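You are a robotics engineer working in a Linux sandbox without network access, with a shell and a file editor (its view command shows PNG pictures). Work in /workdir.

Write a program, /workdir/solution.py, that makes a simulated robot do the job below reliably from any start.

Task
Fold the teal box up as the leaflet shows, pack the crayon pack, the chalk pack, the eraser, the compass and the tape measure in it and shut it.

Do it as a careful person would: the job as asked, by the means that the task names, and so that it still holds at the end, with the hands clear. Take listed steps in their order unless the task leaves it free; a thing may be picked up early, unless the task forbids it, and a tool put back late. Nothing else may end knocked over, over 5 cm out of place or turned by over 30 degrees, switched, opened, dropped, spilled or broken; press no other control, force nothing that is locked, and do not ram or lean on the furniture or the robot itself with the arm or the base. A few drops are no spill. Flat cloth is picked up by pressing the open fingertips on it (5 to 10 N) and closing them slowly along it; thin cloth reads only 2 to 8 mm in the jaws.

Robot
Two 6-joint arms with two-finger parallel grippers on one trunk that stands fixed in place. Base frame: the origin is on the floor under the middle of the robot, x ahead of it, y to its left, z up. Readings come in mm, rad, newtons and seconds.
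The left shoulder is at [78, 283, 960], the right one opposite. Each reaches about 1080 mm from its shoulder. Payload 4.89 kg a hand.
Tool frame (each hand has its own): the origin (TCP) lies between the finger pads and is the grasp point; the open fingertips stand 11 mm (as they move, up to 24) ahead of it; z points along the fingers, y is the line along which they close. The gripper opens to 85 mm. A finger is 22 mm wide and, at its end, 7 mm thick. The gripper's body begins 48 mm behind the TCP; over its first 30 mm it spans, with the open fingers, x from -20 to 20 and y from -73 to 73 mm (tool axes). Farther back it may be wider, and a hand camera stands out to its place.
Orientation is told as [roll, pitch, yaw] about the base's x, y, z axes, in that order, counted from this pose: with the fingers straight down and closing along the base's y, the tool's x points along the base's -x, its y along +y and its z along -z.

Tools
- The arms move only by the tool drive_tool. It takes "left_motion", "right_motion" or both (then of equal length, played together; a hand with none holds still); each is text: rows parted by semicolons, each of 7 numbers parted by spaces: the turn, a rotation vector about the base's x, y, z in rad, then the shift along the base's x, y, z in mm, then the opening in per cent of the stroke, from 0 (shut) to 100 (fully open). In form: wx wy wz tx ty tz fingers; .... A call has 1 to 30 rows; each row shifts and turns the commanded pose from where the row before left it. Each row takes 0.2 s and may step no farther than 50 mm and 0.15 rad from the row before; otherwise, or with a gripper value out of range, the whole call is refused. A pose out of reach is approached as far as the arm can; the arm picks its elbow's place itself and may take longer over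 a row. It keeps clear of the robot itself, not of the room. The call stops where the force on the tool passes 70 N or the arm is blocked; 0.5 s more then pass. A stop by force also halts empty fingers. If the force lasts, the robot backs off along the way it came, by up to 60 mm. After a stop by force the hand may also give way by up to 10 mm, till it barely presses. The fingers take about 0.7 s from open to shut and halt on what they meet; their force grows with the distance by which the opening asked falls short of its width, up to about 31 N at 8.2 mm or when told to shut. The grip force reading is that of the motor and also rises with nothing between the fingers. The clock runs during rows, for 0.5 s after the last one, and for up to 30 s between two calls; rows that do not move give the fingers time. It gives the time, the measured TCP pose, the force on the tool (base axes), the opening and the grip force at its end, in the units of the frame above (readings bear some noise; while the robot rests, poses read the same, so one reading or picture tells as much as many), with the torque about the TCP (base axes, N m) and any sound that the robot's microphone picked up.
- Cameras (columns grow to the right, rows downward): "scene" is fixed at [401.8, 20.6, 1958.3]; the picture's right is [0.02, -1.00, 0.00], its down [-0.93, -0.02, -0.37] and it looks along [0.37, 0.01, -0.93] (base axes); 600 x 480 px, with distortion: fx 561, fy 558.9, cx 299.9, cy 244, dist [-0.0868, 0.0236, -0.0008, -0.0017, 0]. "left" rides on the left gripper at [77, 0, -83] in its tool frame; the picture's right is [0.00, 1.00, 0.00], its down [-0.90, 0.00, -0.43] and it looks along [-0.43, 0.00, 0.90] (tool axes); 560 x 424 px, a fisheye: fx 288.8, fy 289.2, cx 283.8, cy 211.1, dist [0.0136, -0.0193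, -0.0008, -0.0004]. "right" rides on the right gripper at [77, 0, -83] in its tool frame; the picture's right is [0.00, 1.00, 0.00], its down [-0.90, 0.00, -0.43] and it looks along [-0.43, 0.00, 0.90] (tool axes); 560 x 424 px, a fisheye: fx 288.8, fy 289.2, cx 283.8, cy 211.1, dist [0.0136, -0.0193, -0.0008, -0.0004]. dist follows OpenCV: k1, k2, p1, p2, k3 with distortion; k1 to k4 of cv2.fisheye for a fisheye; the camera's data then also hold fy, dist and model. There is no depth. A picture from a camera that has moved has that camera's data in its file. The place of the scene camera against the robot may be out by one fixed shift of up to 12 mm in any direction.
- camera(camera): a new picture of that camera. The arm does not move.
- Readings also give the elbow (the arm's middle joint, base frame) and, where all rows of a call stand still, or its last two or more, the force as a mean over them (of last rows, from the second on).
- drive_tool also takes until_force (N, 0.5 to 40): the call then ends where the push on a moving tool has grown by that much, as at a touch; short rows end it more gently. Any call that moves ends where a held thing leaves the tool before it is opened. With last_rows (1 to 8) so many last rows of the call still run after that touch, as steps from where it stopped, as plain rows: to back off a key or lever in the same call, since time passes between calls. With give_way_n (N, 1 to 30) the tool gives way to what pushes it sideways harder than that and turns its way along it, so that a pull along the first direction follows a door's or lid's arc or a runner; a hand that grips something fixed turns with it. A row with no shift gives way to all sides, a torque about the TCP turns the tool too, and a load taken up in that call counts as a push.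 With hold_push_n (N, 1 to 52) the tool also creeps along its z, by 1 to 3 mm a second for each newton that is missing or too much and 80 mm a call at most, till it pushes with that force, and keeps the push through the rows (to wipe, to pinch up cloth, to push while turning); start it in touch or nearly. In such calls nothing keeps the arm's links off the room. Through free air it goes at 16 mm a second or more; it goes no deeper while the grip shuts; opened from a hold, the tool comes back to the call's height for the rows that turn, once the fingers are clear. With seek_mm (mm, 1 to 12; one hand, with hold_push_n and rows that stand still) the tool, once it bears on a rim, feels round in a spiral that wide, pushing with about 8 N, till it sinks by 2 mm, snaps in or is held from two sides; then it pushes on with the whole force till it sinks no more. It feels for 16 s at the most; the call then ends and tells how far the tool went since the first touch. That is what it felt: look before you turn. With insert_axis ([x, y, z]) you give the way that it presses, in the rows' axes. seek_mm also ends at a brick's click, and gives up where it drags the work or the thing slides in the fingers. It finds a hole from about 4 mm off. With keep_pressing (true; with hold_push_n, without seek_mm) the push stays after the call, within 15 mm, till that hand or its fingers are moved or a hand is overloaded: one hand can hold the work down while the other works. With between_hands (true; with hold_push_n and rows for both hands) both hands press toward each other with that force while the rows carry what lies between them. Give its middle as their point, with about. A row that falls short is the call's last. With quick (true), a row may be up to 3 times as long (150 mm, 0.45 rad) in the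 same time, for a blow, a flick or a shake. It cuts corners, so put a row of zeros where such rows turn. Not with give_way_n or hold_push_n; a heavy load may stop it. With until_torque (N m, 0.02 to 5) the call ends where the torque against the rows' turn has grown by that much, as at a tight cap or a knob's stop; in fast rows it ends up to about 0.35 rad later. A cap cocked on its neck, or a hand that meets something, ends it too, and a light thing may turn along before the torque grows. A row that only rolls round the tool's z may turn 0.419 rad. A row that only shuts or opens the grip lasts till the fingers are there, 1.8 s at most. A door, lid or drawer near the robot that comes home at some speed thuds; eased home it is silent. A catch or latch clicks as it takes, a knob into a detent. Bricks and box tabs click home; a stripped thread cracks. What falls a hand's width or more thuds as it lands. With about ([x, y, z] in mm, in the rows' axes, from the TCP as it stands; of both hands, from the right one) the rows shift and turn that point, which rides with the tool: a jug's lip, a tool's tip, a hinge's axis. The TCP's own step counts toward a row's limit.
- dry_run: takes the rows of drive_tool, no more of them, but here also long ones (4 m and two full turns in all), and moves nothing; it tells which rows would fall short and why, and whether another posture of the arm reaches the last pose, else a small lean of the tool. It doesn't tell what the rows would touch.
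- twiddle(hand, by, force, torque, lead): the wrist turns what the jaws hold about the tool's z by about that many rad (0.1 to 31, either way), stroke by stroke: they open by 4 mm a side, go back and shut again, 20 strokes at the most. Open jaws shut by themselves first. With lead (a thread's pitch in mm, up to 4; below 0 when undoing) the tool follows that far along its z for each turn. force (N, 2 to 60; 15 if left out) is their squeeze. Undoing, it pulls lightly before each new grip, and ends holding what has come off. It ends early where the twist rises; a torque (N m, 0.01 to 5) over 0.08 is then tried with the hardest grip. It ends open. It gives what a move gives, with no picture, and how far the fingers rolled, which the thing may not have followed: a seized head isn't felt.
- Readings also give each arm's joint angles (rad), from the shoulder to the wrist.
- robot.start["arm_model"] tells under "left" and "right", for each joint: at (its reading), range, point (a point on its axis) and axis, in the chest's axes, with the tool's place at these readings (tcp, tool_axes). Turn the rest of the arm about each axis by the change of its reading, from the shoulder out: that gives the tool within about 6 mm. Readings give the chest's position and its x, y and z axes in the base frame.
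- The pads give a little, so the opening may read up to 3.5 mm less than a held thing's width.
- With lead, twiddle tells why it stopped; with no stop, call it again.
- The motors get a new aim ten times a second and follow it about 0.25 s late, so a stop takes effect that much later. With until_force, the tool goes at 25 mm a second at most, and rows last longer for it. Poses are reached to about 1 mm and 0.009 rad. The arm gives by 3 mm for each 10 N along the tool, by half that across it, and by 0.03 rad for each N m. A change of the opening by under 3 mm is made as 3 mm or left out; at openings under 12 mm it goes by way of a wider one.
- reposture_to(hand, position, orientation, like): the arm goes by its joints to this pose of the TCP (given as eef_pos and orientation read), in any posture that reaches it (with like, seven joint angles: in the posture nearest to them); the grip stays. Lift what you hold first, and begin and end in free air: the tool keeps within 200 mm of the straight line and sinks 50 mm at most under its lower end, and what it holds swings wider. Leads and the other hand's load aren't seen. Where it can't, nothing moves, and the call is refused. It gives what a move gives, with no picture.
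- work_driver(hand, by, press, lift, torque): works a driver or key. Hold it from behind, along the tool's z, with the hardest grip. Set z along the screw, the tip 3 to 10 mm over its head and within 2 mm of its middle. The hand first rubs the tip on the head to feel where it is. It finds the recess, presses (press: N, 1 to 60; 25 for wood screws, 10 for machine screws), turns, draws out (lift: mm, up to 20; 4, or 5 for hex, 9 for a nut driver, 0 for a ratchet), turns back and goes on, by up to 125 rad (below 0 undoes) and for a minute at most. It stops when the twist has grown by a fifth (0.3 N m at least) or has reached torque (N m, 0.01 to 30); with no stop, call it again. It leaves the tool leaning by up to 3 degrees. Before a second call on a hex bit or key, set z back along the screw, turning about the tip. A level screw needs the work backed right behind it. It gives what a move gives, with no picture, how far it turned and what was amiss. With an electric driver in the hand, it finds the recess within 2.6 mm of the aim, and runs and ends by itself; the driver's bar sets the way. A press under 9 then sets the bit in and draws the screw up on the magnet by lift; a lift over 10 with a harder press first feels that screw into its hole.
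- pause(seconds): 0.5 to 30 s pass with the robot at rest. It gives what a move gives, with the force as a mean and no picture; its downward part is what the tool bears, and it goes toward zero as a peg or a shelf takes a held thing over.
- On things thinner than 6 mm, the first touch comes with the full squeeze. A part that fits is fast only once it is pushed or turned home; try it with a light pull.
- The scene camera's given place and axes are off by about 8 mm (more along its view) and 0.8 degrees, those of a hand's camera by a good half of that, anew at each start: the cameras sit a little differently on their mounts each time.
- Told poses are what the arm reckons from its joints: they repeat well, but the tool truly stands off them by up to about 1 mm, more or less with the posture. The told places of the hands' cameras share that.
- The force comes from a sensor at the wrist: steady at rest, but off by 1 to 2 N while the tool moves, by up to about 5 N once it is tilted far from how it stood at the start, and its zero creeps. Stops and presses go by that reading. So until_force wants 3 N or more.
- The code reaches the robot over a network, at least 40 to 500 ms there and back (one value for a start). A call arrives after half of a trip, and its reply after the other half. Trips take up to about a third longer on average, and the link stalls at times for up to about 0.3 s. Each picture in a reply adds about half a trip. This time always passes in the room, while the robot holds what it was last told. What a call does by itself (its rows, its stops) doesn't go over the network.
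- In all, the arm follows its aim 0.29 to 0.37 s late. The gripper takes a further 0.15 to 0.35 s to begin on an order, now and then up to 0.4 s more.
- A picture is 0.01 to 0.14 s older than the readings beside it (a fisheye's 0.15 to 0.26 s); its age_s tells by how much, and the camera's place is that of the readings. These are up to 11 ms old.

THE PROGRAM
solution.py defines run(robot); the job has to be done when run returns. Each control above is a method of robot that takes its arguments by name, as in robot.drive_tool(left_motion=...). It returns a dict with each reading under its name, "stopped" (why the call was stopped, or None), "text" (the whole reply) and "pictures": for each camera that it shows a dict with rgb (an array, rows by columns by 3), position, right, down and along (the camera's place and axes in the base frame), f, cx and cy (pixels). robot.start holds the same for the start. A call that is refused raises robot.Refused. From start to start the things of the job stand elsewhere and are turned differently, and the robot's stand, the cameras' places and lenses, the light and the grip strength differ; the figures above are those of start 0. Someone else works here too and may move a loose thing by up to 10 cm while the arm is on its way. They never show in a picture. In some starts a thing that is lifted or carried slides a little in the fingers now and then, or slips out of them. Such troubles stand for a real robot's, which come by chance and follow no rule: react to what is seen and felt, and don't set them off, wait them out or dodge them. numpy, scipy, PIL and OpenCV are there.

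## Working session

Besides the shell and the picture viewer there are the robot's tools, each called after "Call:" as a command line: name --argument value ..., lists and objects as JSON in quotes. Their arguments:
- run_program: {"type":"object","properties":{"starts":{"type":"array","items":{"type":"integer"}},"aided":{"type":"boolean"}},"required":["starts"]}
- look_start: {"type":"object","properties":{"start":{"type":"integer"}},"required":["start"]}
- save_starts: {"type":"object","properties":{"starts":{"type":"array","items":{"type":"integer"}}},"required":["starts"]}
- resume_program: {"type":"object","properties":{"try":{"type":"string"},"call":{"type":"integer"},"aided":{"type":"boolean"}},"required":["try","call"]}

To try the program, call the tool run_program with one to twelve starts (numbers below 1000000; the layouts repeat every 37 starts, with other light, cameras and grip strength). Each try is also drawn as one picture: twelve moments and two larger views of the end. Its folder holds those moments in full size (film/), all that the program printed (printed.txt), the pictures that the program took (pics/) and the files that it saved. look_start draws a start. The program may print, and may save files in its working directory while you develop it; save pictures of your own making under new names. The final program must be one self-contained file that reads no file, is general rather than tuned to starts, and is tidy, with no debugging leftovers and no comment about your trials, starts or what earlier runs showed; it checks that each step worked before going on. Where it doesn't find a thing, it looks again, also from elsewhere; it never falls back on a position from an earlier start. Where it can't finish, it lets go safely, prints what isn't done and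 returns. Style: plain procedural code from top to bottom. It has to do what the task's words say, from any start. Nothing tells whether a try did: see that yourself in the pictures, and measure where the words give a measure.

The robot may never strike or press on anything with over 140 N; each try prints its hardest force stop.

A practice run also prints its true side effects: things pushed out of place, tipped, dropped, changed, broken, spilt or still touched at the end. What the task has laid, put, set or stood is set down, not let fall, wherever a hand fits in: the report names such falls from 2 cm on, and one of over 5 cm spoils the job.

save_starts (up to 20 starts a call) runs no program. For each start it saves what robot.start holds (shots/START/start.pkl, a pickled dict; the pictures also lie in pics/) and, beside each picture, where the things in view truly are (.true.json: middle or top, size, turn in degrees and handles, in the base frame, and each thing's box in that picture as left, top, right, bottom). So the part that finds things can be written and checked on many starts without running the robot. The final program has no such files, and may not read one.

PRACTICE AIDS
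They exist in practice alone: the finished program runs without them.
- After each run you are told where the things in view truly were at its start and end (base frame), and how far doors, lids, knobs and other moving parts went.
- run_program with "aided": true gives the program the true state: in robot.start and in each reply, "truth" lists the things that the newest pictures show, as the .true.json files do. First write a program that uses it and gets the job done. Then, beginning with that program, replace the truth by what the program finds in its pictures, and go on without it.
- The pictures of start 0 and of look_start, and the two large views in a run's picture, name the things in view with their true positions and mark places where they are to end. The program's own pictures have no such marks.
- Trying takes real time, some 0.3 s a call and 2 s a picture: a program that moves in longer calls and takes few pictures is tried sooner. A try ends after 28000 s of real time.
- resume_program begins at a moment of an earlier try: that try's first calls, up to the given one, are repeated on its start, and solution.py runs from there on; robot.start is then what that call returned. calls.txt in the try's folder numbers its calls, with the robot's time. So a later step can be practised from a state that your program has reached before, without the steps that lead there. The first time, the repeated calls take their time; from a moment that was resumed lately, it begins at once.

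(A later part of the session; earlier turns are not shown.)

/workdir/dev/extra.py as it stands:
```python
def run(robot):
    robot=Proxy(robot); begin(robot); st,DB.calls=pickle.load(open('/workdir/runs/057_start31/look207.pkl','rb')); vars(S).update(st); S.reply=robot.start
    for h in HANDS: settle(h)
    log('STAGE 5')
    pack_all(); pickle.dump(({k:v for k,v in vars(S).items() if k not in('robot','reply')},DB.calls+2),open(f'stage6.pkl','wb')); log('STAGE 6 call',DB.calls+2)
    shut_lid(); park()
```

```bash
cd /workdir; cat src/d_move.py src/e_look.py
```

```text
# ---------------------------------------------------------------- moving

def pose(hand):
    """The hand's measured place and axes, corrected so that both arms agree."""
    offset = [S.mounts.get((hand, 6), 0), S.mounts.get((hand, 7), 0), 0]
    axes = Rotation.from_euler("xyz", S.reply[hand + "_orientation"]).as_matrix() @ DOWN
    return np.add(S.reply[hand + "_eef_pos"], offset), axes


def force(hand):
    """The force on the hand, in the box's axes."""
    return S.reply[hand + "_ft_force"] @ frame(S.box)[0]


def settle(hand):
    S.aim[hand] = (*pose(hand), S.aim[hand][2])


def shoulder(hand):
    """Where the arm's first axis stands."""
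    return np.array([60, 420 if hand == "left" else -420, 960])


def spare(hand, point, axes):
    """By how much the arm could stretch beyond this pose."""
    wrist = point - 242 * axes[:, 2] - shoulder(hand)
    out = np.hypot(*wrist[:2])
    tilt = np.arctan2(axes[:2, 2] @ wrist[:2] / out, -axes[2, 2])
    return 817 - np.hypot(np.sqrt(max(0, out ** 2 - 134 ** 2)) - 100 * np.cos(tilt), wrist[2] - 100 * np.sin(tilt))


def eased(hand, stop):
    """The waypoint, leaning about the fingertips toward the shoulder as far as the arm's length demands."""
    point, axes, width = stop
    end, hinge = point + 22 * axes[:, 2], np.cross(point - shoulder(hand), Z)
    for degrees in range(40):
        if spare(hand, point, axes) > (10 if degrees else 6):
            break
        axes = turn(hinge / np.linalg.norm(hinge)) @ axes
        point = end - 22 * axes[:, 2]
    return point, axes, width


def plan(ways, step):
    """For each hand, the rows that take it through its waypoints, and the aim after each row."""
    rows, last = {hand: [] for hand in ways}, dict(S.aim)
    for stops in zip(*[[eased(hand, stop) for stop in ways[hand]] for hand in ways]):
        legs = {hand: (stop[0] - last[hand][0], Rotation.from_matrix(stop[1] @ last[hand][1].T).as_rotvec(), stop[2])
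                for hand, stop in zip(ways, stops)}
        count = 1 + int(max(max(np.linalg.norm(d) / step, np.linalg.norm(w) / 0.145) for d, w, _ in legs.values()))
        for hand, (shift, spin, width) in legs.items():
            for _ in range(count):
                last[hand] = last[hand][0] + shift / count, turn(np.degrees(spin) / count) @ last[hand][1], width
                rows[hand].append((" ".join(f"{x:.5f}" for x in (*spin / count, *shift / count, width / 0.85)), last[hand]))
    return rows


def move(ways, step=45, **options):
    """Take each hand through its waypoints (place, axes, opening). Tells why it stopped early, if it did."""
    for _ in range(60):
        rows = plan(ways, step)
        S.reply = S.robot.drive_tool(**{hand + "_motion": ";".join(row for row, _ in rows[hand][:30]) for hand in ways},
                                     **options)
        text, stopped = S.reply["text"], S.reply["stopped"]
        S.clicks += text.count("click")
        early = re.search(r"(?:stopped in|as the arm can:) row (\d+)", text)
        for hand in ways:
            done = int(early[1]) if early else min(30, len(rows[hand]))
            S.aim[hand] = rows[hand][done - 1][1]
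            if early or stopped or "hold_push_n" in options:
                settle(hand)
        if stopped and not ("left the tool" in stopped or "as was asked" in stopped):
            raise Trouble(stopped)
        if stopped and (S.carrying or options):
            return stopped
        ways = {hand: [stop for _, stop in rows[hand][done - bool(stopped):]] for hand in ways}
        if not any(ways.values()):
            return None
    raise Trouble("an arm does not get where it should")


def go(hand, *stops, **options):
    return move({hand: stops}, **options)


def wait(seconds):
    if seconds >= 0.5:
        S.reply = S.robot.pause(seconds=seconds)


def lean(hand, own=0, away=0, yaw=0):
    """Tool axes in the box frame, the wrist leaning to the hand's own side and away from the robot."""
    return turn([own if hand == S.front else -own, away, 0]) @ turn(Z * yaw) @ DOWN


def tip(point, axes, width=0, pad=0, q=None):
    """The waypoint that puts the fingertips at a point of the box (or of q); with pad, that pad's tip."""
    q = q or S.box
    rot, origin = frame(q)
    ahead = np.interp(width, [0, 20, 40, 60, 85], [24.5, 24, 22, 18.5, 11])
    return origin + rot @ (point - axes @ (0, pad * width / 2, ahead)), rot @ axes * (1, q["mirror"], 1), width


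def touch(point, axes, *ways, q=None):
    """The waypoint at which the shut fingertips reach just up to a point, along each of the given ways."""
    return tip(point - sum(n * (11 * abs(n @ axes[:, 0]) + 6 * abs(n @ axes[:, 1])) for n in ways), axes, q=q)


def shifted(stop, by, width=None):
    return stop[0] + frame(S.box)[0] @ by, stop[1], stop[2] if width is None else width


def raised(stop, height=110):
    return shifted(stop, Z * max(0, TABLE + height - stop[0][2]))


def enter(hand, *stops, height=110):
    """Go up, across at that height and down to the first waypoint; once there, on through the others."""
    go(hand, raised(S.aim[hand], height), raised(stops[0], height), *[stops[0]] * (3 if stops[1:] else 0), *stops)


def press(hand, push):
    """Press straight down with that force, till the hand is moved again."""
    for _ in range(3):
        go(hand, *[S.aim[hand]] * 6, hold_push_n=push, keep_pressing=True, insert_axis=[0, 0, -1])
        if force(hand)[2] > 0.7 * push:
            return
    raise Trouble("the box could not be held down")


def hold(hand, point, push, own=30):
    """Pin the box to the table with the shut fingers, till the hand is moved again."""
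    axes = lean(hand, own)
    enter(hand, touch(point + Z * 2, axes, -Z), height=max(110, point[2] + 70))
    press(hand, push)


def let_go(hand, height=130):
    go(hand, shifted(S.aim[hand], Z * 25), shifted(S.aim[hand], Z * 45))
    settle(hand)
    go(hand, raised(S.aim[hand], height))


def aside(hand, height=200):
    """Take a hand out of the other's way."""
    enter(hand, tip((-60, 360 if hand == S.back else -260, height), lean(hand, 10)), height=height)


def park():
    """Take both hands out of the scene camera's view."""
    move({hand: [raised(S.aim[hand], 240), (np.array([400, side * 420, 1000]), DOWN, 0)]
          for hand, side in zip(HANDS, (1, -1))})


# ---------------------------------------------------------------- looking

def snap(camera):
    return prepare(S.robot.camera(camera=camera)["pictures"][camera], camera)


def view(hand, stop, height=0):
    """A picture from a waypoint in free air."""
    go(hand, raised(S.aim[hand], height), raised(stop, height), stop, stop)
    if np.linalg.norm(pose(hand)[0] - stop[0]) > 1.2:
        settle(hand)
    return snap(hand)


def merit(pic, q):
    found, expected = agreement(pic, q, 3)
    return 1.5 * found - 0.5 * expected


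def fit_box(pic, q, doubts):
    """The box as a picture shows it, or None. doubts: for some folds, the angles that they may have."""
    spread = {"x": 8, "y": 8, "yaw": 2, **{name: 3 for name in PANELS if q[name] != 0}}
    for name in doubts:
        spread[name] = 8
    if doubts:
        q = fit([pic], q, {"x": 8, "y": 8, "yaw": 2}, (10, 5, 3))
    for _ in range(1 + (len(doubts) > 1)):
        for name, angles in doubts.items():
            q = max(({**q, name: float(angle)} for angle in angles), key=lambda guess: merit(pic, guess))
    q = fit([pic], q, spread, (5, 4, 3, 2) if doubts else (12, 7, 4, 3, 2))
    found, expected = agreement(pic, q)
    return q if found > max(40, 0.6 * expected) else None


def look(hand, v, doubts=None, height=110):
    """Measure where the box is and how it is folded, from above the given v; look further if it has moved."""
    for u, dv, z in ((-15, 0, 215), (-50, 30 if hand == S.back else -30, 260)):
        pic = view(hand, tip((u, v + dv, z), lean(hand, 10, -5)), height)
        q = fit_box(pic, S.box, doubts or {})
        if q is None:
            q = fit_box(pic, search(pic, S.box, 130, S.box["yaw"] + np.arange(-30, 31, 4))[1], doubts or {})
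        if q:
            S.box = q
            return pic
    raise Trouble("the box is not to be seen as it should be")


def find_thing(pic, guess, reach):
    """Where a picture shows the thing, within reach of the guess, or None."""
    length, width, _ = THINGS[guess["name"]][0]
    score, q = search(pic, guess, reach, range(0, 180, 10) if length > width else [0])
    spread = {"x": 8, "y": 8, "yaw": 10} if length > width else {"x": 8, "y": 8}
    q = fit([pic], q, spread, (4, 2) if pic["camera"] == "scene" else (9, 5, 3))
    found, expected = agreement(pic, q, 3)
    return dict(q, score=score) if score > (0.63 if colour(q) == "white" else 0.3) and found > expected / 2 else None


def survey(pic, name):
    """Look for a thing all over the part of the table that the arms reach."""
    finds = [find_thing(pic, place(name, 790, y), 240) for y in (-460, 0, 460)]
    return max(filter(None, finds), key=lambda q: q["score"], default=None)


def find_blank():
    """Find the flat box, and by it learn how the cameras really sit."""
    for _ in range(3):
        park()
        scene = snap("scene")
        score, q = search(scene, {**place("box", 800, 0), **dict.fromkeys(PANELS, 0.0)}, 320, range(0, 360, 6))
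        if score > 0.6:
            break
    else:
        raise Trouble("the flat box was not found")
    q = fit([scene], q, {"x": 20, "y": 20, "yaw": 5}, (6, 4, 2))
    q["mirror"] = 1 if abs(wrap(q["yaw"])) < 90 else -1
    q["yaw"] = wrap(q["yaw"], 180)
    S.back, S.front = HANDS[::q["mirror"]]
    S.box = dict(q, x=min(q["x"], 770), yaw=0.0)
    pics = []
    for hand, v, side in ((S.front, -60, -1), (S.back, 150, 1)):
        for point, axes in (((-15, v, 215), lean(hand, 10, -5)), ((-10, v + 50, 150), lean(hand, 0, -5, -80)),
                            ((-10, v, 110), lean(hand, 10, -5)), ((-10, v - 50, 150), lean(hand, 0, -5, 80))):
            pics.append(view(hand, tip(point, axes)))
        aside(hand)
    q = search(pics[0], q, 130, q["yaw"] + np.arange(-30, 31, 3))[1]
    spread = {(hand, i): s for hand in HANDS for i, s in enumerate([4, 4, 5, 0.4, 0.4, 0.4, 1.5, 1.5])}
    q = fit(pics, {**q, **dict.fromkeys(spread, 0.0)}, {**spread, "x": 20, "y": 20, "yaw": 5}, (16, 12, 8, 5, 3, 2, 2))
    if any(found < 0.6 * expected for found, expected in (agreement(pic, q) for pic in pics)):
        raise Trouble("the hands' pictures of the flat box do not agree")
    S.mounts = {key: q.pop(key) for key in spread}
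    S.box = q
    seen = search(scene, q, 60, [q["yaw"]])[1]
    S.mounts.update({("scene", 6): q["x"] - seen["x"], ("scene", 7): q["y"] - seen["y"]})
    spread = {("scene", i): s for i, s in enumerate([6, 6, 12, 0.5, 0.5, 0.8])}
    seen = fit([scene], {**q, **dict.fromkeys(spread, 0.0)}, spread, (6, 4, 2))
    S.mounts.update({key: seen[key] for key in spread})
    S.things = {name: survey(scene, name) for name in THINGS}
    for hand in HANDS:
        settle(hand)
```

```bash
cd /workdir; cat src/f_fold.py
```

```text
# ---------------------------------------------------------------- folding

def footprint(q):
    length, width, _ = THINGS[q["name"]][0]
    if length == width:
        points = np.array(disc(length / 2))
    else:
        points = np.array([(a * length / 8, b * width / 4) for a in range(-4, 5) for b in range(-2, 3)])
    return points @ frame(q)[0][:2, :2].T + (q["x"], q["y"])


def footprints():
    return [point for q in S.things.values() if q for point in footprint(q)]


def clearance(q, half, points):
    """How far the points keep from an outline round the box, given by its far half."""
    rot, origin = frame(q)
    ring = (np.vstack([half, np.array(half[::-1]) * (-1, 1)]) @ rot[:2, :2].T + origin[:2]).astype(np.float32)
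    return min((-cv2.pointPolygonTest(ring, (float(x), float(y)), True) for x, y in points), default=99)


def between(a, b, t):
    return {**a, **{key: a[key] + (b[key] - a[key]) * t for key in ("x", "y", "yaw")}}


def choose_place():
    """Where to fold: square to the robot, in reach of both arms, with room for the fingers all round."""
    blank = [(96, -181), (103, -134), (150, -134), (150, 127), (138, 250), (97, 266), (81, 306)]
    room = [(16, -210), (16, -181), *blank[:3], (180, -45), (180, 45), (150, 127), (170, 190), (170, 235),
            *blank[4:], (16, 306), (16, 338)]
    points = footprints()

    def worth(q):
        way = min(clearance(between(S.box, q, t), blank, points) for t in (0.3, 0.6))
        return min(clearance(q, room, points), way + 8, 22) - abs(q["y"] * q["mirror"] + 30) / 25 + q["x"] / 8

    return max((dict(S.box, x=min(S.box["x"], 770 - 0.3 * max(0, y - 50)) - back, y=y * S.box["mirror"], yaw=0.0)
                for y in range(-130, 121, 5) for back in (0, 10, 20)), key=worth)


def drag(goal):
    """Take the flat box by its two ends, between a fingertip of each hand, and slide it to the goal."""
    count = 3 + int(np.hypot(goal["x"] - S.box["x"], goal["y"] - S.box["y"]) / 12 + abs(goal["yaw"] - S.box["yaw"]) / 3)
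    way = [between(S.box, goal, t) for t in np.linspace(0, 1, count)]
    ends = {S.front: [(-25, -178), (0, -178), (25, -178), (56, -181), (86, -178), (122, -133.7)],
            S.back: [(-25, 306.5), (0, 306.5), (25, 306.5), (50, 306.5), (70, 306.5), (117, 256)]}

    def worth(hand, u, v):
        spots = [(frame(q)[0] @ (u, v + 9 * np.sign(v), 0) + frame(q)[1])[:2] for q in way]
        room = min((np.linalg.norm(point - spot) for point in footprints() for spot in spots), default=99)
        return min(room, 30) - max(0, 20 - spare(hand, np.append(spots[0], TABLE + 22), DOWN)) - abs(u) / 20

    def stop(hand, q, gap, z):
        u, v = grips[hand]
        return touch(np.array([u, v + gap * np.sign(v), z]), lean(hand, 0, -12), -V * np.sign(v), -Z, q=q)

    grips = {hand: max(ends[hand], key=lambda end: worth(hand, *end)) for hand in HANDS}
    move({hand: [raised(S.aim[hand]), stop(hand, S.box, 5, 90), *[stop(hand, S.box, 5, z) for z in (8, -2, -2, -2)],
                 stop(hand, S.box, 0, -2), *[stop(hand, q, -3.5, -2) for q in (way[0], *way, goal, goal)]]
          for hand in HANDS})
    S.box = between(S.box, goal, 1)
    move({hand: [stop(hand, S.box, 3, z) for z in (-1, 1, 15, 105)] for hand in HANDS})


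def square_up():
    """Bring the box to its working place."""
    for _ in range(5):
        off = np.hypot(S.box["x"] - S.work["x"], S.box["y"] - S.work["y"])
        if off < 6 and abs(S.box["yaw"]) < 2:
            return
        drag(S.work)
        look(S.front, -60)
    if off > 20 or abs(S.box["yaw"]) > 8:
        raise Trouble("the box could not be slid into reach")


def other(hand):
    return HANDS[hand == "left"]


def pin(hand, u, v, push, own, seen_from):
    """Hold the box down with one hand, and look with the other where that has left it."""
    for _ in range(3):
        before = S.box
        hold(hand, np.array([u, v, 3]), push, own)
        look(other(hand), seen_from)
        if np.hypot(S.box["x"] - before["x"], S.box["y"] - before["y"]) < 15:
            return
        let_go(hand)
        look(other(hand), seen_from)
        square_up()
    raise Trouble("the box does not stay in place")


def pry(hand, crease, out, length, axes, push=23):
    """Start the crease of a flat panel: press on its edge and take the edge up by friction."""
    def at(r, z):
        return touch(crease + out * r + Z * z, axes, -out, -Z)

    enter(hand, at(length + 6, 5))
    zero = force(hand)
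    go(hand, *[at(length + 6, -2)] * 3)
    low = -2 - np.clip((4 - (force(hand) - zero)[2]) / 3, -2, 3)
    go(hand, *[at(length + 6, low)] * 2, at(length, low), at(length - 4, low), at(length - 8, low))
    for _ in range(4):
        missing = push - (force(hand) - zero) @ out
        if missing < 3:
            break
        go(hand, shifted(S.aim[hand], -out * min(5, missing / 2)))
    r, start = length - push / 2.9, S.aim[hand]
    go(hand, *[shifted(start, r * (Z * sin(a) - out * (1 - cos(a)))) for a in np.linspace(6, 54, 9)])
    go(hand, shifted(S.aim[hand], (out * cos(54) + Z * sin(54)) * 16), at(length + 8, 30))


def bend(hand, crease, out, length, axes, start, over, dwell):
    """Get under a panel that stands at the start angle, and bend it well over so that it keeps its fold."""
    def at(a, ahead=0):
        r = length if a <= 60 else length - 8
        reach = r * cos(a) + 1.5 * sin(a) + (-ahead if a <= 60 else 8 * max(0, cos(a)))
        z = max(0.3, 1.5 + r * sin(a) - 1.5 * cos(a) - (9 if a <= 60 else 0))
        return touch(crease + out * reach + Z * z, axes, -out, -Z)

    first = min(60, max(8, start - 15))
    enter(hand, at(first, -8), *[at(a, 3) for a in (*np.arange(first, 60, 6), *np.linspace(60, over, 9))])
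    wait(dwell)
    go(hand, *[at(a) for a in np.linspace(over, 45, 6)], at(45, -8), raised(at(45, -8)))


def fold(hand, name, along, length, axes, wanted, over, dwell, seen_from):
    """Fold a flat panel up till it rests at the wanted angle or more."""
    _, _, crease, out = PANELS[name]
    crease, ears = crease * (1, 1, 0) + along, [n for n in PANELS if PANELS[n][1] == name and "ear" in n.split()]
    for _ in range(5):
        if S.box[name] < 12:
            pry(hand, crease, out, length, axes)
            S.box[name] = 22.0
            look(hand, seen_from)
            S.box[name] = 22.0
        elif S.box[name] > wanted - 20:
            over, dwell = min(over + 4, 170), dwell * 1.5
        bend(hand, crease, out, length, axes, S.box[name], over, dwell)
        S.box[name] = wanted + 4.0
        look(hand, seen_from, {name: range(0, 112, 4), **{n: range(-36, 1, 4) for n in ears}})
        if S.box[name] >= wanted:
            return
    raise Trouble(f"the {name} does not keep its fold")


def fold_sides():
    worker = S.front if S.box["y"] * S.box["mirror"] < 10 else S.back
    v, seen_from = (-15, -60) if worker == S.front else (15, 120)
    pin(other(worker), -10, -v, 45, 30, seen_from)
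    for end, su in SIDES:
        fold(worker, end + " side", V * v, 48.5, lean(worker, 25), 83, 158 + 2 * su, 10, seen_from)
    return other(worker)


def bend_ear(hand, su, sv, over, dwell):
    """Swing an ear in with the very fingertip, low down and rising, so that its side stays upright."""
    crease = np.array([su * 101.3, -75 if sv < 0 else 71.5, 0])

    def at(a):
        ear, inward = sv * V * cos(a) - su * U * sin(a), -sv * V * sin(a) - su * U * cos(a)
        axes = lean(hand, 8 + 7 * max(0, sin(a)), 5 * su * cos(a))
        return touch(crease + ear * 42 - inward * 1.5 + Z * np.interp(a, [-20, 70], [20, 27]), axes, inward)

    first = S.box[("far" if su > 0 else "near") + (" front ear" if sv < 0 else " back ear")]
    enter(hand, at(first - 24), *[at(a) for a in np.linspace(first - 10, over, 17)])
    wait(dwell)
    go(hand, *[at(a) for a in np.linspace(over, 60, 5)], raised(at(60)))


def fold_ears(hand):
    """Turn in the two ears on this hand's end of the box."""
    which, sv, over, seen_from = (" front ear", -1, 157, -60) if hand == S.front else (" back ear", 1, 153, 120)
    for attempt in range(4):
        todo = [(end + which, su) for end, su in SIDES if S.box[end + which] < 76]
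        if not todo:
            return
        for name, su in todo:
            bend_ear(hand, su, sv, over + 2 * attempt, 3 + 2 * attempt)
            S.box[name] = 86.0
        look(hand, seen_from, {name: range(-32, 115, 4) for name, _ in todo})
    raise Trouble(f"the{which}s do not keep their fold")


def fold_sides_and_ears():
    holder = fold_sides()
    fold_ears(other(holder))
    let_go(holder)
    aside(holder)
    holder = other(holder)
    if holder == S.front:
        pin(holder, 0, -15, 25, 30, 120)
    else:
        pin(holder, 0, 45, 30, 35, -60)
    fold_ears(other(holder))
    if holder == S.front:
        let_go(holder)
        aside(holder)
        pin(S.back, 0, 45, 30, 35, -60)


def true_sides():
    """Nudge the sides upright, so that the inner wall fits between them."""
    axes = lean(S.front, 25)
    for _ in range(3):
        todo = [(end, su) for end, su in SIDES if abs(S.box[end + " side"] - 89.5) > 2.5]
        if not todo:
            return
        for end, su in todo:
            way = U * su * (-1 if S.box[end + " side"] < 89.5 else 1)
            wall = np.array([su * 101.8, -5, 36]) - way * 1.2
            stops = [touch(wall - way * gap, axes, way, -Z) for gap in (16, 7, 0, 0, 0, 12)]
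            enter(S.front, *stops, raised(stops[-1]))
            S.box[end + " side"] = 89.5
        look(S.front, -60)


def crease_front():
    """Fold the inner wall over while the front wall lies flat, so that its crease is the softer one. Lift by it."""
    def grip(a, width):
        way = S.box["inner wall"] + 0.6 * a
        point = np.array([0, -78.2 - 54.8 * cos(a) - 24 * cos(way), 1.5 + 54.8 * sin(a) + 24 * sin(way)])
        return tip(point, lean(S.front, 90 - way), width)

    fold(S.front, "inner wall", 0, 45, lean(S.front, yaw=90), 64, 150, 2, -90)
    for _ in range(3):
        enter(S.front, shifted(grip(0, 40), Z * 35), grip(0, 40), *[grip(0, 0)] * 3)
        go(S.front, *[grip(a, 0) for a in (10, 20, 30, 40, 50, 58, 58, 58, 45, 32)])
        go(S.front, grip(32, 40))
        go(S.front, shifted(S.aim[S.front], Z * 50))
        S.box["front wall"] = 25.0
        look(S.front, -90, {"front wall": range(0, 50, 4)})
        if S.box["front wall"] > 12:
            return
    raise Trouble("the front wall could not be lifted")


def jaws(v, z, width, own):
    """The front hand's waypoint near the front wall's far end, with the tip of its outer pad at v and z."""
    return tip((75, v, z), lean(S.front, own), width, -1)


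def roll_over():
    """Raise the front wall with the outer finger; curl the inner wall over the ears and down with the other."""
    rise = [jaws(-78.2 - 43 * cos(a) - 1.5 * sin(a), 1.5 + 43 * sin(a), 70, 38 + a / 10) for a in (17, 30, 45, 60, 75, 94, 94)]
    enter(S.front, jaws(-142, 14, 70, 40), *rise, height=130)
    for width, own, z in ((62, 47, 44), (54, 47, 44), (47, 47, 44), (41, 44, 39), (37, 38, 35), (33, 30, 31),
                          (28, 22, 29), (23, 14, 28), (18, 7, 22), (14, 0, 14)):
        go(S.front, (*S.aim[S.front][:2], width))
        go(S.front, jaws(-80 + own / 15, z, width, own))


def bear_down(hand, push):
    """Lower a hand that rests on something, step by step, till it presses with that force."""
    for _ in range(7):
        missing = push - force(hand)[2]
        if missing > 2:
            go(hand, shifted(S.aim[hand], -Z * min(9, missing / 1.6)))


def press_home():
    """Press on the rolled wall's top with one hand, and pinch it square with the other till the tabs click."""
    def pinch(width, rows=3):
        go(S.front, *[(*jaws(-79.7, 14, 9, 0)[:2], width)] * rows)

    pinch(0)
    let_go(S.back, 110)
    over = touch((-50, -69.5, 56), lean(S.back, 19, -14), -Z, V)
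    go(S.back, shifted(over, Z * 30), over)
    S.clicks = 0
    for push in (26, 34, 20, 40):
        bear_down(S.back, push)
        for width in (13, 0, 13, 0, 13):
            if not S.clicks:
                pinch(width)
        if S.clicks:
            break
        go(S.back, over)
        pinch(0, 8)
    pinch(60)
    bear_down(S.back, 45)
    let_go(S.back)
    go(S.front, raised(S.aim[S.front], 130))
    aside(S.back)


def fold_front():
    fast = {"front wall": 89.5, "wall top": 92.0, "inner wall": 87.5, "far front ear": 89.5, "near front ear": 89.5}
    sprung = {"front wall": 52.0, "wall top": 38.0, "inner wall": 83.0}
    true_sides()
    crease_front()
    for _ in range(3):
        roll_over()
        press_home()
        S.box.update(fast if S.clicks else sprung)
        pic = look(S.front, -60)
        if merit(pic, {**S.box, **fast}) > merit(pic, {**S.box, **sprung}):
            S.box.update(fast)
            return
        S.box.update(sprung)
        pin(S.back, 0, 45, 30, 35, -60)
        true_sides()
    raise Trouble("the tabs are not in their slots")


def fold_wings_and_flap():
    pin(S.front, 0, 160, 40, 35, 270)
    for end, _ in SIDES:
        fold(S.back, end + " wing", V * 212, 40.5, lean(S.back, 25), 93, 165, 8, 270)
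    fold(S.back, "flap", 0, 40.5, lean(S.back, yaw=-90), 33, 90, 0, 270)


def on_lid(wall, lid, along, off=0):
    """The point that far along the lid and off its outer face, with the back wall and lid at these angles."""
    a = wall + lid
    return np.array([0, 75 + 48 * cos(wall) + along * cos(a) + off * sin(a),
                     1.5 + 48 * sin(wall) + along * sin(a) - off * cos(a)])


def push_lid(wall, lid, along=125):
    a = wall + lid
    return touch(on_lid(wall, lid, along, 1.5), lean(S.back, 35), Z * cos(a) - V * sin(a))


def fold_back_wall():
    """Lift the lid by its flap till the back wall's crease has taken."""
    def grip(a, width):
        own = 35 - 0.85 * a
        return tip(on_lid(a, 0, 143) + 18 * (V * sin(own) + Z * cos(own)), lean(S.back, own), width)

    let_go(S.front)
    pin(S.front, 0, 15, 35, 20, 230)
    for _ in range(3):
        start = grip(0, 30)
        enter(S.back, (start[0] - start[1][:, 2] * 60, *start[1:]), start, start, *[grip(0, 0)] * 4)
        go(S.back, *[grip(a, 0) for a in (10, 20, 35, 50, 70)])
        wait(2)
        go(S.back, *[grip(a, 0) for a in (60, 50, 42)])
        go(S.back, *[shifted(S.aim[S.back], Z * 0, width) for width in (8, 17, 25, 34, 42, 51, 51)])
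        go(S.back, shifted(S.aim[S.back], Z * 60))
        S.box["back wall"] = 28.0
        look(S.back, 120, {"back wall": range(0, 50, 3), "lid": range(-12, 13, 3), "flap": range(24, 70, 5)}, 230)
        if S.box["back wall"] + S.box["lid"] > 15:
            let_go(S.front)
            return
    raise Trouble("the back wall could not be lifted")
```

```bash
cd /workdir; cat src/g_pack.py src/h_shut.py src/i_run.py; cat dev/debug.py; cat dev/l dev/h dev/P.py dev/zoom.py
```

```text
# ---------------------------------------------------------------- packing

# Where each thing goes, lengthwise along u: u, v, how the jaws are turned on it, how far off its middle they grip.
BERTHS = {"tape measure": (43, -29, 90, 0), "compass": (44, 34, 90, 0), "crayon pack": (-39, 41, 0, 16),
          "chalk pack": (-37, -11, 0, 0), "eraser": (-30, -47, 90, 0)}


def berth(name, turned=0, z=3.0):
    rot, origin = frame(S.box)
    x, y, _ = origin + rot @ (BERTHS[name][0] * S.flip, BERTHS[name][1], 0)
    return place(name, x, y, S.box["yaw"] + turned, z)


def apart(a, b):
    return np.hypot(a["x"] - b["x"], a["y"] - b["y"])


def obstacles(but):
    tops = [(*point, TABLE + q["z"] + THINGS[name][0][2])
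            for name, q in S.things.items() if q and name != but for point in footprint(q)]
    return np.vstack([rim_points(S.box), *tops])


def room(stop, points):
    """How far the gripper, with its camera, keeps from the points at a waypoint."""
    x, y, z = ((points - stop[0]) @ stop[1]).T
    up = 22 - z
    half = np.interp(up, [32, 38, 95, 105], [11, 20, 20, 45])
    wide = stop[2] / 2 + np.interp(up, [0, 25, 38, 45, 72], [7, 11, 21, 28, 42])
    return np.max([abs(y) - wide, -x - half, x - half - 65 * (up > 85), -up], axis=0).min()


def headroom(a, b):
    """The height at which a hand, and what it holds, pass over everything between two places."""
    points = obstacles(None)
    near = np.linalg.norm(points[:, None, :2] - np.linspace(a[:2], b[:2], 15), axis=2).min(1) < 90
    return points[near, 2].max(initial=TABLE + 20) - TABLE + 42


def holding(q, pitch, gap):
    """The waypoint at which the jaws stand round a thing, with that gap to spare."""
    _, _, across, off = BERTHS[q["name"]]
    width = THINGS[q["name"]][0][0 if across else 1]
    return tip((off * S.flip, 0, 4 + 11 * abs(sin(pitch))), turn(Z * across) @ turn(V * pitch) @ DOWN, width + gap, q=q)


def ease(hand, stop, points):
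    """How well a waypoint suits: room for the gripper, reach, and a wrist that is not turned far."""
    heading = (stop[0] - shoulder(hand))[:2]
    twist = abs(wrap(np.degrees(np.arctan2(*-stop[1][1::-1, 0]) - np.arctan2(*heading[::-1]))))
    return min(room(stop, points), 6) + min(spare(hand, *stop[:2]) - 15, 0) / 8 - twist / 90 - 99 * (twist > 135)


def choose_grasp(hand, q):
    """The thing's pose, turned as its symmetry allows, and the tool's pitch that make the best grasp."""
    length, width, _ = THINGS[q["name"]][0]
    points = obstacles(q["name"])
    grasps = [(dict(q, yaw=q["yaw"] + turned), pitch)
              for turned in range(0, 360, 15 if length == width else 180) for pitch in range(-30, 31, 5)]
    return max(grasps, key=lambda grasp: ease(hand, holding(*grasp, 14), points) - abs(grasp[1]) / 12)


def spot(hand, guess, reach):
    """Look at a thing from above; where it is, or None."""
    stop = tip((0, 0, 170), DOWN, q=dict(guess, yaw=0))
    pic = view(hand, stop, headroom(S.aim[hand][0], stop[0]))
    return find_thing(pic, guess, reach)


def locate(name):
    """Find a thing where it was last seen, or else anywhere: the hand for it and its pose."""
    for attempt in range(3):
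        guess = S.things[name]
        if guess:
            hand = HANDS[bool(guess["y"] < S.box["y"])]
            stand_off(other(hand))
            q = spot(hand, guess, 140)
            if q:
                S.things[name] = q
                return hand, q
        park()
        S.things[name] = survey(snap("scene"), name)
    raise Trouble(f"the {name} was not found")


def stand_off(hand):
    if abs(S.aim[hand][0][1] - S.box["y"]) < 230:
        aside(hand)


def held(hand, width):
    return abs(S.reply[hand + "_opening"] - width) < 5


def pick(hand, q):
    """Grip a thing and lift it. Gives the pitch of the grasp, or None if the thing is not in the jaws."""
    for _ in range(3):
        q, pitch = choose_grasp(hand, q)
        stop = eased(hand, holding(q, pitch, 14))
        above = stop[0] - stop[1][:, 2] * 70, *stop[1:]
        seen = find_thing(view(hand, above, headroom(S.aim[hand][0], stop[0])), q, 30)
        if not seen:
            return None
        moved, S.things[q["name"]] = apart(seen, q), seen
        length, width, _ = THINGS[q["name"]][0]
        q = dict(seen, yaw=q["yaw"] + wrap(seen["yaw"] - q["yaw"], 180) * (length > width))
        if moved < 8:
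            break
    stop = eased(hand, holding(q, pitch, 14))
    go(hand, *[(stop[0] - stop[1][:, 2] * 30, *stop[1:])] * 3)
    if not go(hand, stop, until_force=8):
        go(hand, *[(*stop[:2], 0)] * 3)
        if held(hand, stop[2] - 14):
            return pitch
        go(hand, stop)
    go(hand, (S.aim[hand][0] - stop[1][:, 2] * 70, *stop[1:]))
    return None


def set_down(hand, name, pitch):
    """Carry what the hand holds to its berth and set it down there, unless it is lost on the way."""
    points = obstacles(name)
    turned = max((0, 180), key=lambda turned: ease(hand, holding(berth(name, turned), pitch, 6), points))
    stop = holding(berth(name, turned), pitch, 0)
    width, height = stop[2], headroom(S.aim[hand][0], stop[0])
    above = *raised(stop, 92)[:2], 0
    S.carrying = True
    go(hand, shifted(S.aim[hand], Z * 20), raised(S.aim[hand], height), raised(above, height), above, above, step=30)
    if held(hand, width):
        pic = snap(hand)
        S.box = fit_box(pic, S.box, {}) or S.box
        stop = holding(berth(name, turned), pitch, 0)
        go(hand, *[shifted(stop, Z * 30, 0)] * 3, step=30)
    if held(hand, width):
        go(hand, shifted(stop, -Z * 5, 0), until_force=5)
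    S.carrying = False
    x, y, _ = pose(hand)[0]
    if held(hand, width):
        S.things[name] = berth(name)
        go(hand, *[(*S.aim[hand][:2], width + 6)] * 2)
    else:
        S.things[name] = place(name, x, y)
    go(hand, (S.aim[hand][0] - S.aim[hand][1][:, 2] * 60, *S.aim[hand][1:]))


def packed(name):
    return bool(S.things[name]) and apart(S.things[name], berth(name)) < 7


def pack_all():
    S.flip = -1 if S.box["y"] > 0 else 1
    for name in BERTHS:
        for _ in range(5):
            hand, q = locate(name)
            pitch = pick(hand, q)
            if pitch is not None:
                set_down(hand, name, pitch)
                S.things[name] = find_thing(look(hand, 0, None, 170), berth(name), 30) or S.things[name]
                if packed(name):
                    break
        else:
            raise Trouble(f"the {name} could not be put in the box")


# ---------------------------------------------------------------- shutting

def straddle(lid, width=85, back=0):
    """The back hand's waypoint with one finger behind the back wall and the other on the lid."""
    rear, crease = np.array([0, 77.8 + back, 38]), on_lid(88, lid, 0, 1.5)
    along = V * cos(88 + lid) + Z * sin(88 + lid)
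    ahead = (rear - crease) @ along
    front = crease + along * (ahead + np.sqrt(ahead ** 2 - np.sum((rear - crease) ** 2) + 85 ** 2))
    own = np.degrees(np.arctan2(front[2] - rear[2], rear[1] - front[1]))
    return tip(front, lean(S.back, own), width, -1)


def tuck(radius, angle):
    """The front hand's waypoint with its fingertips that far round and from the lid's crease."""
    axes = lean(S.front, 38)
    return tip(np.array([0, 77 + radius * cos(angle), 49.5 + radius * sin(angle)]) - axes[:, 1] * 6.5, axes)


def shut_lid():
    hold(S.front, np.array([0, -73, 53]), 20, 42)
    look(S.back, 120, None, 230)
    wall, lid = S.box["back wall"], S.box["lid"]
    under = push_lid(wall - 8, lid)
    enter(S.back, shifted(under, V * 95), under, height=230)
    go(S.back, *[push_lid(a, lid * (88 - a) / (88 - wall)) for a in np.linspace(wall, 88, 7)],
       *[push_lid(90, b, along) for b, along in ((15, 125), (30, 115), (42, 105), (50, 100))])
    go(S.back, *[straddle(48, width, 5) for width in (0, 17, 34, 51, 68, 85, 85)], straddle(52, back=1))
    go(S.front, shifted(S.aim[S.front], (0, -10, 12)), shifted(S.aim[S.front], (0, -70, 52)))
    settle(S.front)
    go(S.front, tip((0, -130, 170), lean(S.front, 38)), tuck(178, 138))
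    way = [(55, 172, 148), (56, 162, 153), (57, 150, 156), (58, 142, 158), (59, 135, 159), (67, 135, 167),
           (75, 135, 175), (81, 135, 175.5)]
    move({S.front: [tuck(r, a) for _, r, a in way for _ in range(3)],
          S.back: [straddle(b) for b, _, _ in way for _ in range(3)]})
    axes = lean(S.front, 30)
    go(S.front, shifted(S.aim[S.front], (0, -15, 5)), tip((0, -90, 120), lean(S.front, 38)),
       tip((0, -50, 110), axes), tip((0, -50, 85), axes))
    go(S.front, tip((0, -52, 51), axes), until_force=18)
    go(S.back, shifted(S.aim[S.back], (0, 8, 10)), shifted(S.aim[S.back], (0, 68, 90)))
    go(S.front, shifted(S.aim[S.front], Z * 12), shifted(S.aim[S.front], (0, -60, 110)))
    aside(S.back)
    S.box.update({"back wall": 88.0, "lid": 92.0, "flap": 86.0, "far wing": 91.0, "near wing": 91.0})
    look(S.front, -60, {"lid": range(30, 100, 4)})
    if S.box["back wall"] + S.box["lid"] < 176:
        raise Trouble("the lid is not shut")


# ---------------------------------------------------------------- the job

def lay_out():
    find_blank()
    S.work = choose_place()
    square_up()


STEPS = [("finding the box and sliding it into reach", lay_out), ("folding the sides and ears", fold_sides_and_ears),
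         ("rolling the front wall over", fold_front), ("folding the lid's wings and flap", fold_wings_and_flap),
         ("folding the back wall", fold_back_wall), ("packing", pack_all), ("shutting the lid", shut_lid)]


def begin(robot):
    S.robot, S.reply, S.mounts, S.clicks, S.carrying = robot, robot.start, {}, 0, False
    S.box = place("box", 0, 0)
    S.aim = {hand: (*pose(hand), 85) for hand in HANDS}


def run(robot):
    begin(robot)
    for number, (_, step) in enumerate(STEPS):
        try:
            step()
        except (Trouble, robot.Refused) as why:
            print(f"Stopped: {why}. Not done:", "; ".join(title for title, _ in STEPS[number:]))
            break
    park()


# ================= practice-only logging =================
import pickle, sys, traceback, builtins, os
np.set_printoptions(precision=1, suppress=True, linewidth=220)
TN={'far side':'right side','near side':'left side','far front ear':'right front ear','near front ear':'left front ear','far back ear':'right back ear','near back ear':'left back ear','far wing':'right lid wing','near wing':'left lid wing','flap':'lid flap'}
SH={'far side':'Fs','near side':'Ns','far front ear':'Ffe','near front ear':'Nfe','far back ear':'Fbe','near back ear':'Nbe','far wing':'Fw','near wing':'Nw','flap':'flap','front wall':'fw','wall top':'top','inner wall':'in','back wall':'bw','lid':'lid'}
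LEFT=False
DB=SimpleNamespace(calls=0,now={},clock=0,piccall=0)
def log(*a):
    with open('log.txt','a') as f: builtins.print(*a,file=f)
def print(*a):
    log('PRINT',*a); builtins.print(*a)
def tname(n):
    if S.box.get('mirror',1)<0: n=n.replace('far','X').replace('near','far').replace('X','near')
    return 'teal box '+TN.get(n,n)
def tangles():
    return ' '.join(f"{s}={DB.now[tname(n)]['now']:.0f}" for n,s in SH.items() if tname(n) in DB.now and 'now' in DB.now[tname(n)] and abs(DB.now[tname(n)]['now'])>.5)
def tbox():
    b=DB.now.get('teal box inside') 
    if not b or 'floor' not in S.box: return ''
    e=(np.array(b['top'][:2])-[S.box['x'],S.box['y']])@frame(S.box)[0][:2,:2]
    return f"d({e[0]:.1f},{e[1]:.1f},{wrap(b['yaw']-S.box['yaw'],180):.1f})"+(f"t{b['tilt']}" if b.get('tilt') else '')
class Proxy:
    def __init__(s,r): s.r=r; s.start=r.start; s.Refused=r.Refused; s.upd(r.start)
    def upd(s,r):
        t=r.get('truth'); DB.clock=r.get('clock',DB.clock)
        if t: DB.now={x['name']:x for x in (t['things'] if isinstance(t,dict) else t)}
    def __getattr__(s,n):
        def call(**kw):
            r=getattr(s.r,n)(**kw); DB.calls+=1; s.upd(r)
            if n=='camera': DB.piccall=DB.calls
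            if n=='drive_tool':
                t=' '.join(l for l in r['text'].split('\n') if not l.startswith(('left_','right_','chest','clock','left joints','right joints')))
                DB.text=t.replace('the force on the tool changed by as much as was asked','UF').split('; the commanded pose')[0][:150]
                if 'reach' in t or (r['stopped'] and 'UF' not in DB.text and ('left the' not in t or LEFT)): log('  !!',caller(),DB.text)
            return r
        return call
def caller():
    fs=[f for f in traceback.extract_stack() if f.filename.endswith('solution.py') and f.name not in ('move','go','call','caller','enter','run','<module>','look','view','_w','<lambda>','raised')]
    return f'{fs[-1].name}:{fs[-1].lineno}' if fs else ''
_move=move; TRACE=(); SPLIT=True; PICS=()
def move(ways,step=45,**kw):
    n=len(next(iter(ways.values()))); traced=caller().split(':')[0] in TRACE
    if traced and n>1 and not kw and SPLIT:
        for i in range(n):
            if i and all(np.allclose(w[i][0],w[i-1][0]) and np.allclose(w[i][1],w[i-1][1]) and w[i][2]==w[i-1][2] for w in ways.values()): continue
            r=move({h:w[i:i+1] for h,w in ways.items()},step)
            if r: return r
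        return
    try: return _move(ways,step,**kw)
    finally:
        rot,o=frame(S.box)
        if traced:
            for c in PICS: S.robot.camera(camera=c)
        log(f" m{DB.calls} {DB.clock:.0f}s {caller()}",*[f"{h[0]}{(pose(h)[0]-o)@rot} F{force(h)} o{S.reply[h+'_opening']}" for h in ways],*[f"{h[0]}F{force(h)}o{S.reply[h+'_opening']}" for h in HANDS if traced and h not in ways],tangles(),tbox(),DB.text if 'reach' not in DB.text else '')
_fit_box=fit_box
def fit_box(pic,q,doubts):
    r=_fit_box(pic,q,doubts); pickle.dump((q,doubts,r,S.mounts,DB.now,(pic['position'],pic['age_s'])),open(f'fit_{DB.piccall:03d}.pkl','wb'))
    if r is None: log(f'LOOK {DB.piccall} failed')
    return r
_look=look
def look(*a,**k):
    pic=_look(*a,**k); q=S.box; pickle.dump(({k:v for k,v in vars(S).items() if k not in('robot','reply')},DB.calls),open(f'look{DB.calls}.pkl','wb'))
    log(f"LOOK {DB.piccall} {DB.clock:.0f}s {caller()} ({q['x']:.0f},{q['y']:.0f},{q['yaw']:.1f})",tbox(),*[f"{s}={q[n]:.0f}"+(f"/{DB.now[tname(n)]['now']:.0f}" if tname(n) in DB.now and abs(DB.now[tname(n)]['now']-q[n])>1.5 else '') for n,s in SH.items() if q[n]!=0])
    return pic
def restore(robot,path):
    robot=Proxy(robot); begin(robot); st,DB.calls=pickle.load(open('/workdir/runs/'+path,'rb')); vars(S).update(st); S.reply=robot.start
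def run(robot):
    robot=Proxy(robot); begin(robot); first=0
    if RESUME:
        st,DB.calls=pickle.load(open(RESUME,'rb')); first=int(RESUME[-5]); vars(S).update(st); S.reply=robot.start
    for i,(title,step) in enumerate(STEPS):
        if i<first or i>LAST: continue
        pickle.dump(({k:v for k,v in vars(S).items() if k not in('robot','reply')},DB.calls),open(f'stage{i}.pkl','wb'))
        log(f'STAGE {i} call {DB.calls} {DB.clock:.0f}s',title)
        try: step()
        except (Trouble,robot.Refused) as why:
            print('Stopped:',why,traceback.format_exc().split('\n')[-6:-2]); snap('scene'); return
        if i==0: log('THINGS',{n:(q and (round(q['x']),round(q['y']),round(q['score'],2))) for n,q in S.things.items()},'work',S.work['x'],S.work['y'],np.array(list(S.mounts.values())))
    log(f'END call {DB.calls} {DB.clock:.0f}s',tangles())
    if LAST>=6: park()
_find_thing=find_thing
def find_thing(pic,guess,reach):
    q=_find_thing(pic,guess,reach); t=DB.now.get(guess['name'])
    if pic['camera']!='scene':
        pickle.dump((guess,reach,q,S.mounts,DB.now,(pic['position'],pic['age_s'])),open(f'fit_{DB.piccall:03d}t.pkl','wb'))
        log(f"FIND {DB.piccall} {DB.clock:.0f}s {caller()} {guess['name']}", q and f"({q['x']:.0f},{q['y']:.0f},{q['z']:.0f}) s{q['score']:.2f} a{agreement(pic,q,3)}", t and q and f"err({t['centre'][0]-q['x']:.1f},{t['centre'][1]-q['y']:.1f},{wrap(t['yaw']-q['yaw'],180):.0f}) z{t['centre'][2]-TABLE:.0f}", t and not q and (t['centre'],t.get('tilt')) or '')
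    return q
#!/bin/bash
# l RUN START [from-pattern] [width] : log without noise
f=/workdir/runs/$1_start$2/log.txt
sed -n "/${3:-STAGE}/,\$p" $f | uniq | sed -e 's/  */ /g; s/\[ /[/g; s/ \]/]/g; s/ o0.0//g; s/\([0-9]\)\.[0-9]\([] ]\)/\1\2/g; s/\([0-9]\)\.\([] ]\)/\1\2/g; s/-0\([] ]\)/0\1/g' | cut -c1-${4:-170}
#!/bin/bash
# h RUN START from-pattern skip count : hem log
sed -n "/$3/,\$p" /workdir/runs/$1_start$2/log.txt | uniq | sed -e 's/Fs=.*Nbe=[0-9]*//; s/ d(.*)//; s/  */ /g; s/\[ /[/g; s/ o0.0//g;s/\([0-9]\)\.[0-9]\?\([] ][] 0-9F-]\)/\1\2/g' | tail -n +${4:-1} | head -${5:-40} | cut -c1-${6:-170}
import glob,pickle,json,time
exec(''.join(open(f).read() for f in sorted(glob.glob('/workdir/src/[a-y]_*.py'))))
np.set_printoptions(precision=2,suppress=True,linewidth=200)
S.mounts={}
import sys; sys.path.insert(0,'/workdir/dev')
from mont import mont
TN={'far side':'right side','near side':'left side','far front ear':'right front ear','near front ear':'left front ear','far back ear':'right back ear','near back ear':'left back ear','far wing':'right lid wing','near wing':'left lid wing','flap':'lid flap'}
def flat(x,y,yaw): return dict({n:0. for n in PANELS},name='box',x=x,y=y,z=0.,yaw=yaw,mirror=1)
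def draw(pic,q,k=2,reach=3):
    im=cv2.resize(np.clip(255*(pic['rgb'][...,::-1]/255.)**.7,0,255).astype(np.uint8),None,fx=k,fy=k,interpolation=cv2.INTER_CUBIC)
    for qq in (q if isinstance(q,list) else [q]):
        i,px,out=outline(pic,qq); e=edges(pic,qq,px,out,reach)
        for p,o,d in zip(px,out,e):
            c=tuple(int(round(x)) for x in (p+.5)*k-.5); cv2.circle(im,c,1 if k<2 else 2,(0,0,255) if not abs(d)<2 else (0,255,255) if abs(d)>.7 else (0,255,0),-1)
    return im
def load(f):
    p=json.load(open(f[:-4]+'.json')); p['rgb']=cv2.imread(f)[...,::-1].copy(); return prepare(p,f[:-4].split('_')[-1])

def case(run,n):
    """picture, prior, doubts, result and truth of a logged fit"""
    d=sorted(glob.glob('/workdir/runs/'+run+'*'))[-1]
    q,doubts,r,mounts,now,*pos=pickle.load(open(f'{d}/fit_{n:03d}.pkl','rb')); S.mounts=mounts
    pics=[f for f in sorted(glob.glob(d+'/pics/*t.json')) if not f.split('/')[-1].startswith('000')]
    if pos: f=[f for f in pics if json.load(open(f))['position']==list(pos[0][0]) and json.load(open(f))['age_s']==pos[0][1]][0]
    else: f=pics[8+sorted(glob.glob(d+'/fit_*.pkl')).index(f'{d}/fit_{n:03d}.pkl')]
    return load(f[:-5]+'.png'),q,doubts,r,now
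def true_q(q,now):
    q=dict(q)
    for n in PANELS:
        m=n.replace('far','X').replace('near','far').replace('X','near') if q['mirror']<0 else n
        t=now.get('teal box '+TN.get(m,m))
        if t and 'now' in t: q[n]=t['now']
    return q
import sys,glob,json; sys.path.insert(0,'/workdir/dev')
from cam import *; from mont import mont
# usage: zoom.py run cols pattern... ; scene pictures are cropped round (x,y)
run=sorted(glob.glob('/workdir/runs/'+sys.argv[1]+'*'))[-1]; cols=int(sys.argv[2]); fs=[]
for p in sys.argv[3:]:
    if p.startswith('-'): fs+=sorted(glob.glob(run+'/pics/*.png'))[int(p):]
    else: fs+=sorted(glob.glob(run+'/'+('' if '/' in p else 'pics/')+p+'*.png'))
ims=[]
for f in fs:
    im=cv2.imread(f)
    if im.shape[1]==600:
        c=json.load(open(sorted(glob.glob(run+'/pics/*_scene.json'))[0])); u,v=project(c,[740,20,770]).astype(int)
        u=min(max(u,140),460); v=min(max(v,106),374)
        im=cv2.resize(im[v-106:v+106,u-140:u+140],None,fx=2,fy=2,interpolation=cv2.INTER_CUBIC)
    ims.append(np.clip(255*(im/255.)**.75,0,255).astype(np.uint8))
cv2.imwrite('/workdir/v/a.png',mont(ims,cols,1,[f.split('/')[-1][:-4] for f in fs]))
```

View /workdir/runs/059_start31/film.png

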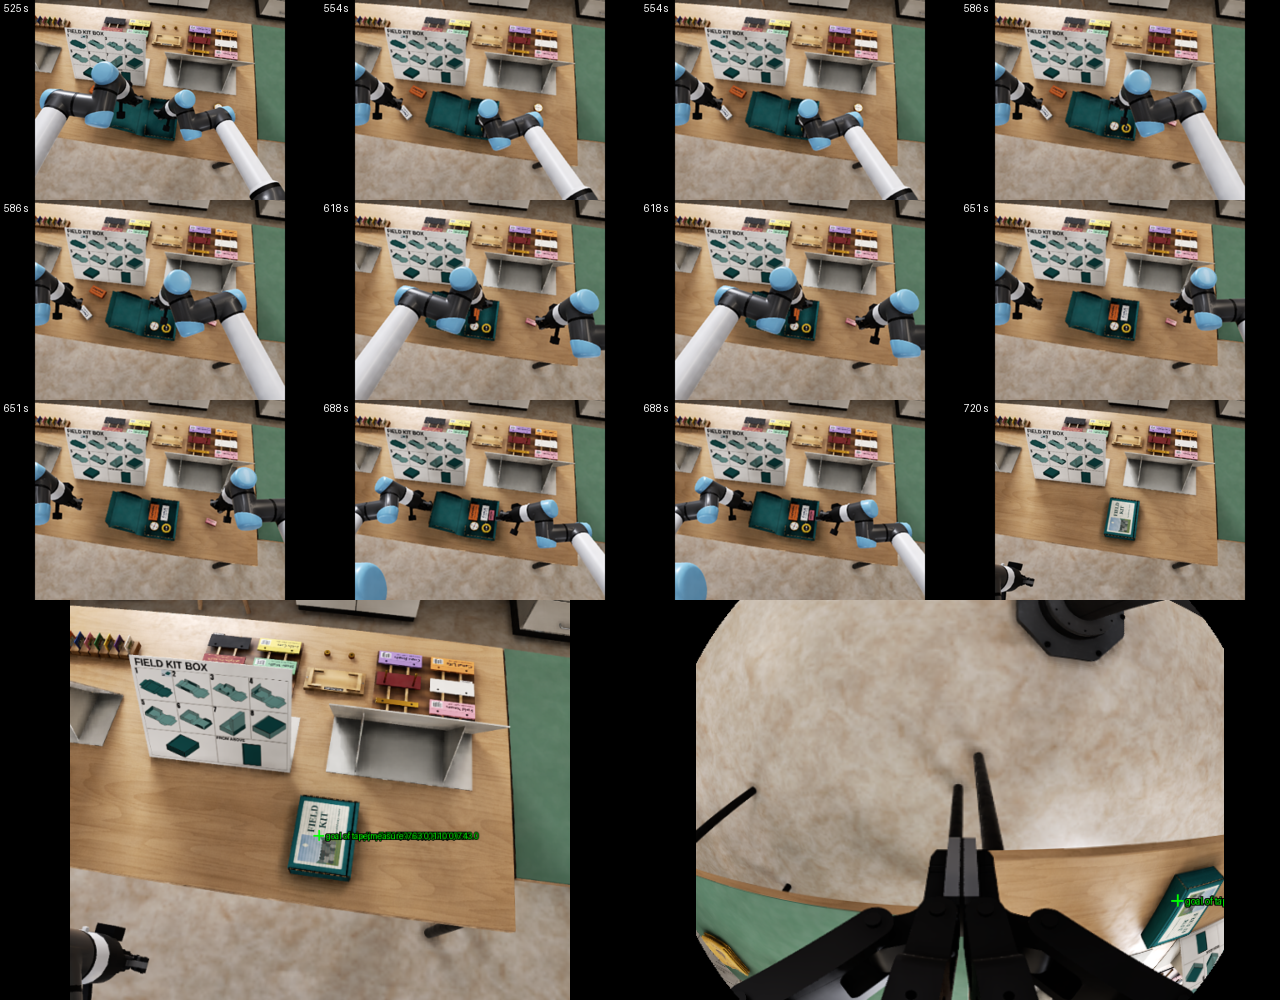

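```bash
cd /workdir; rm dev/extra.py; dev/b 6; nproc
```

```text
2
```

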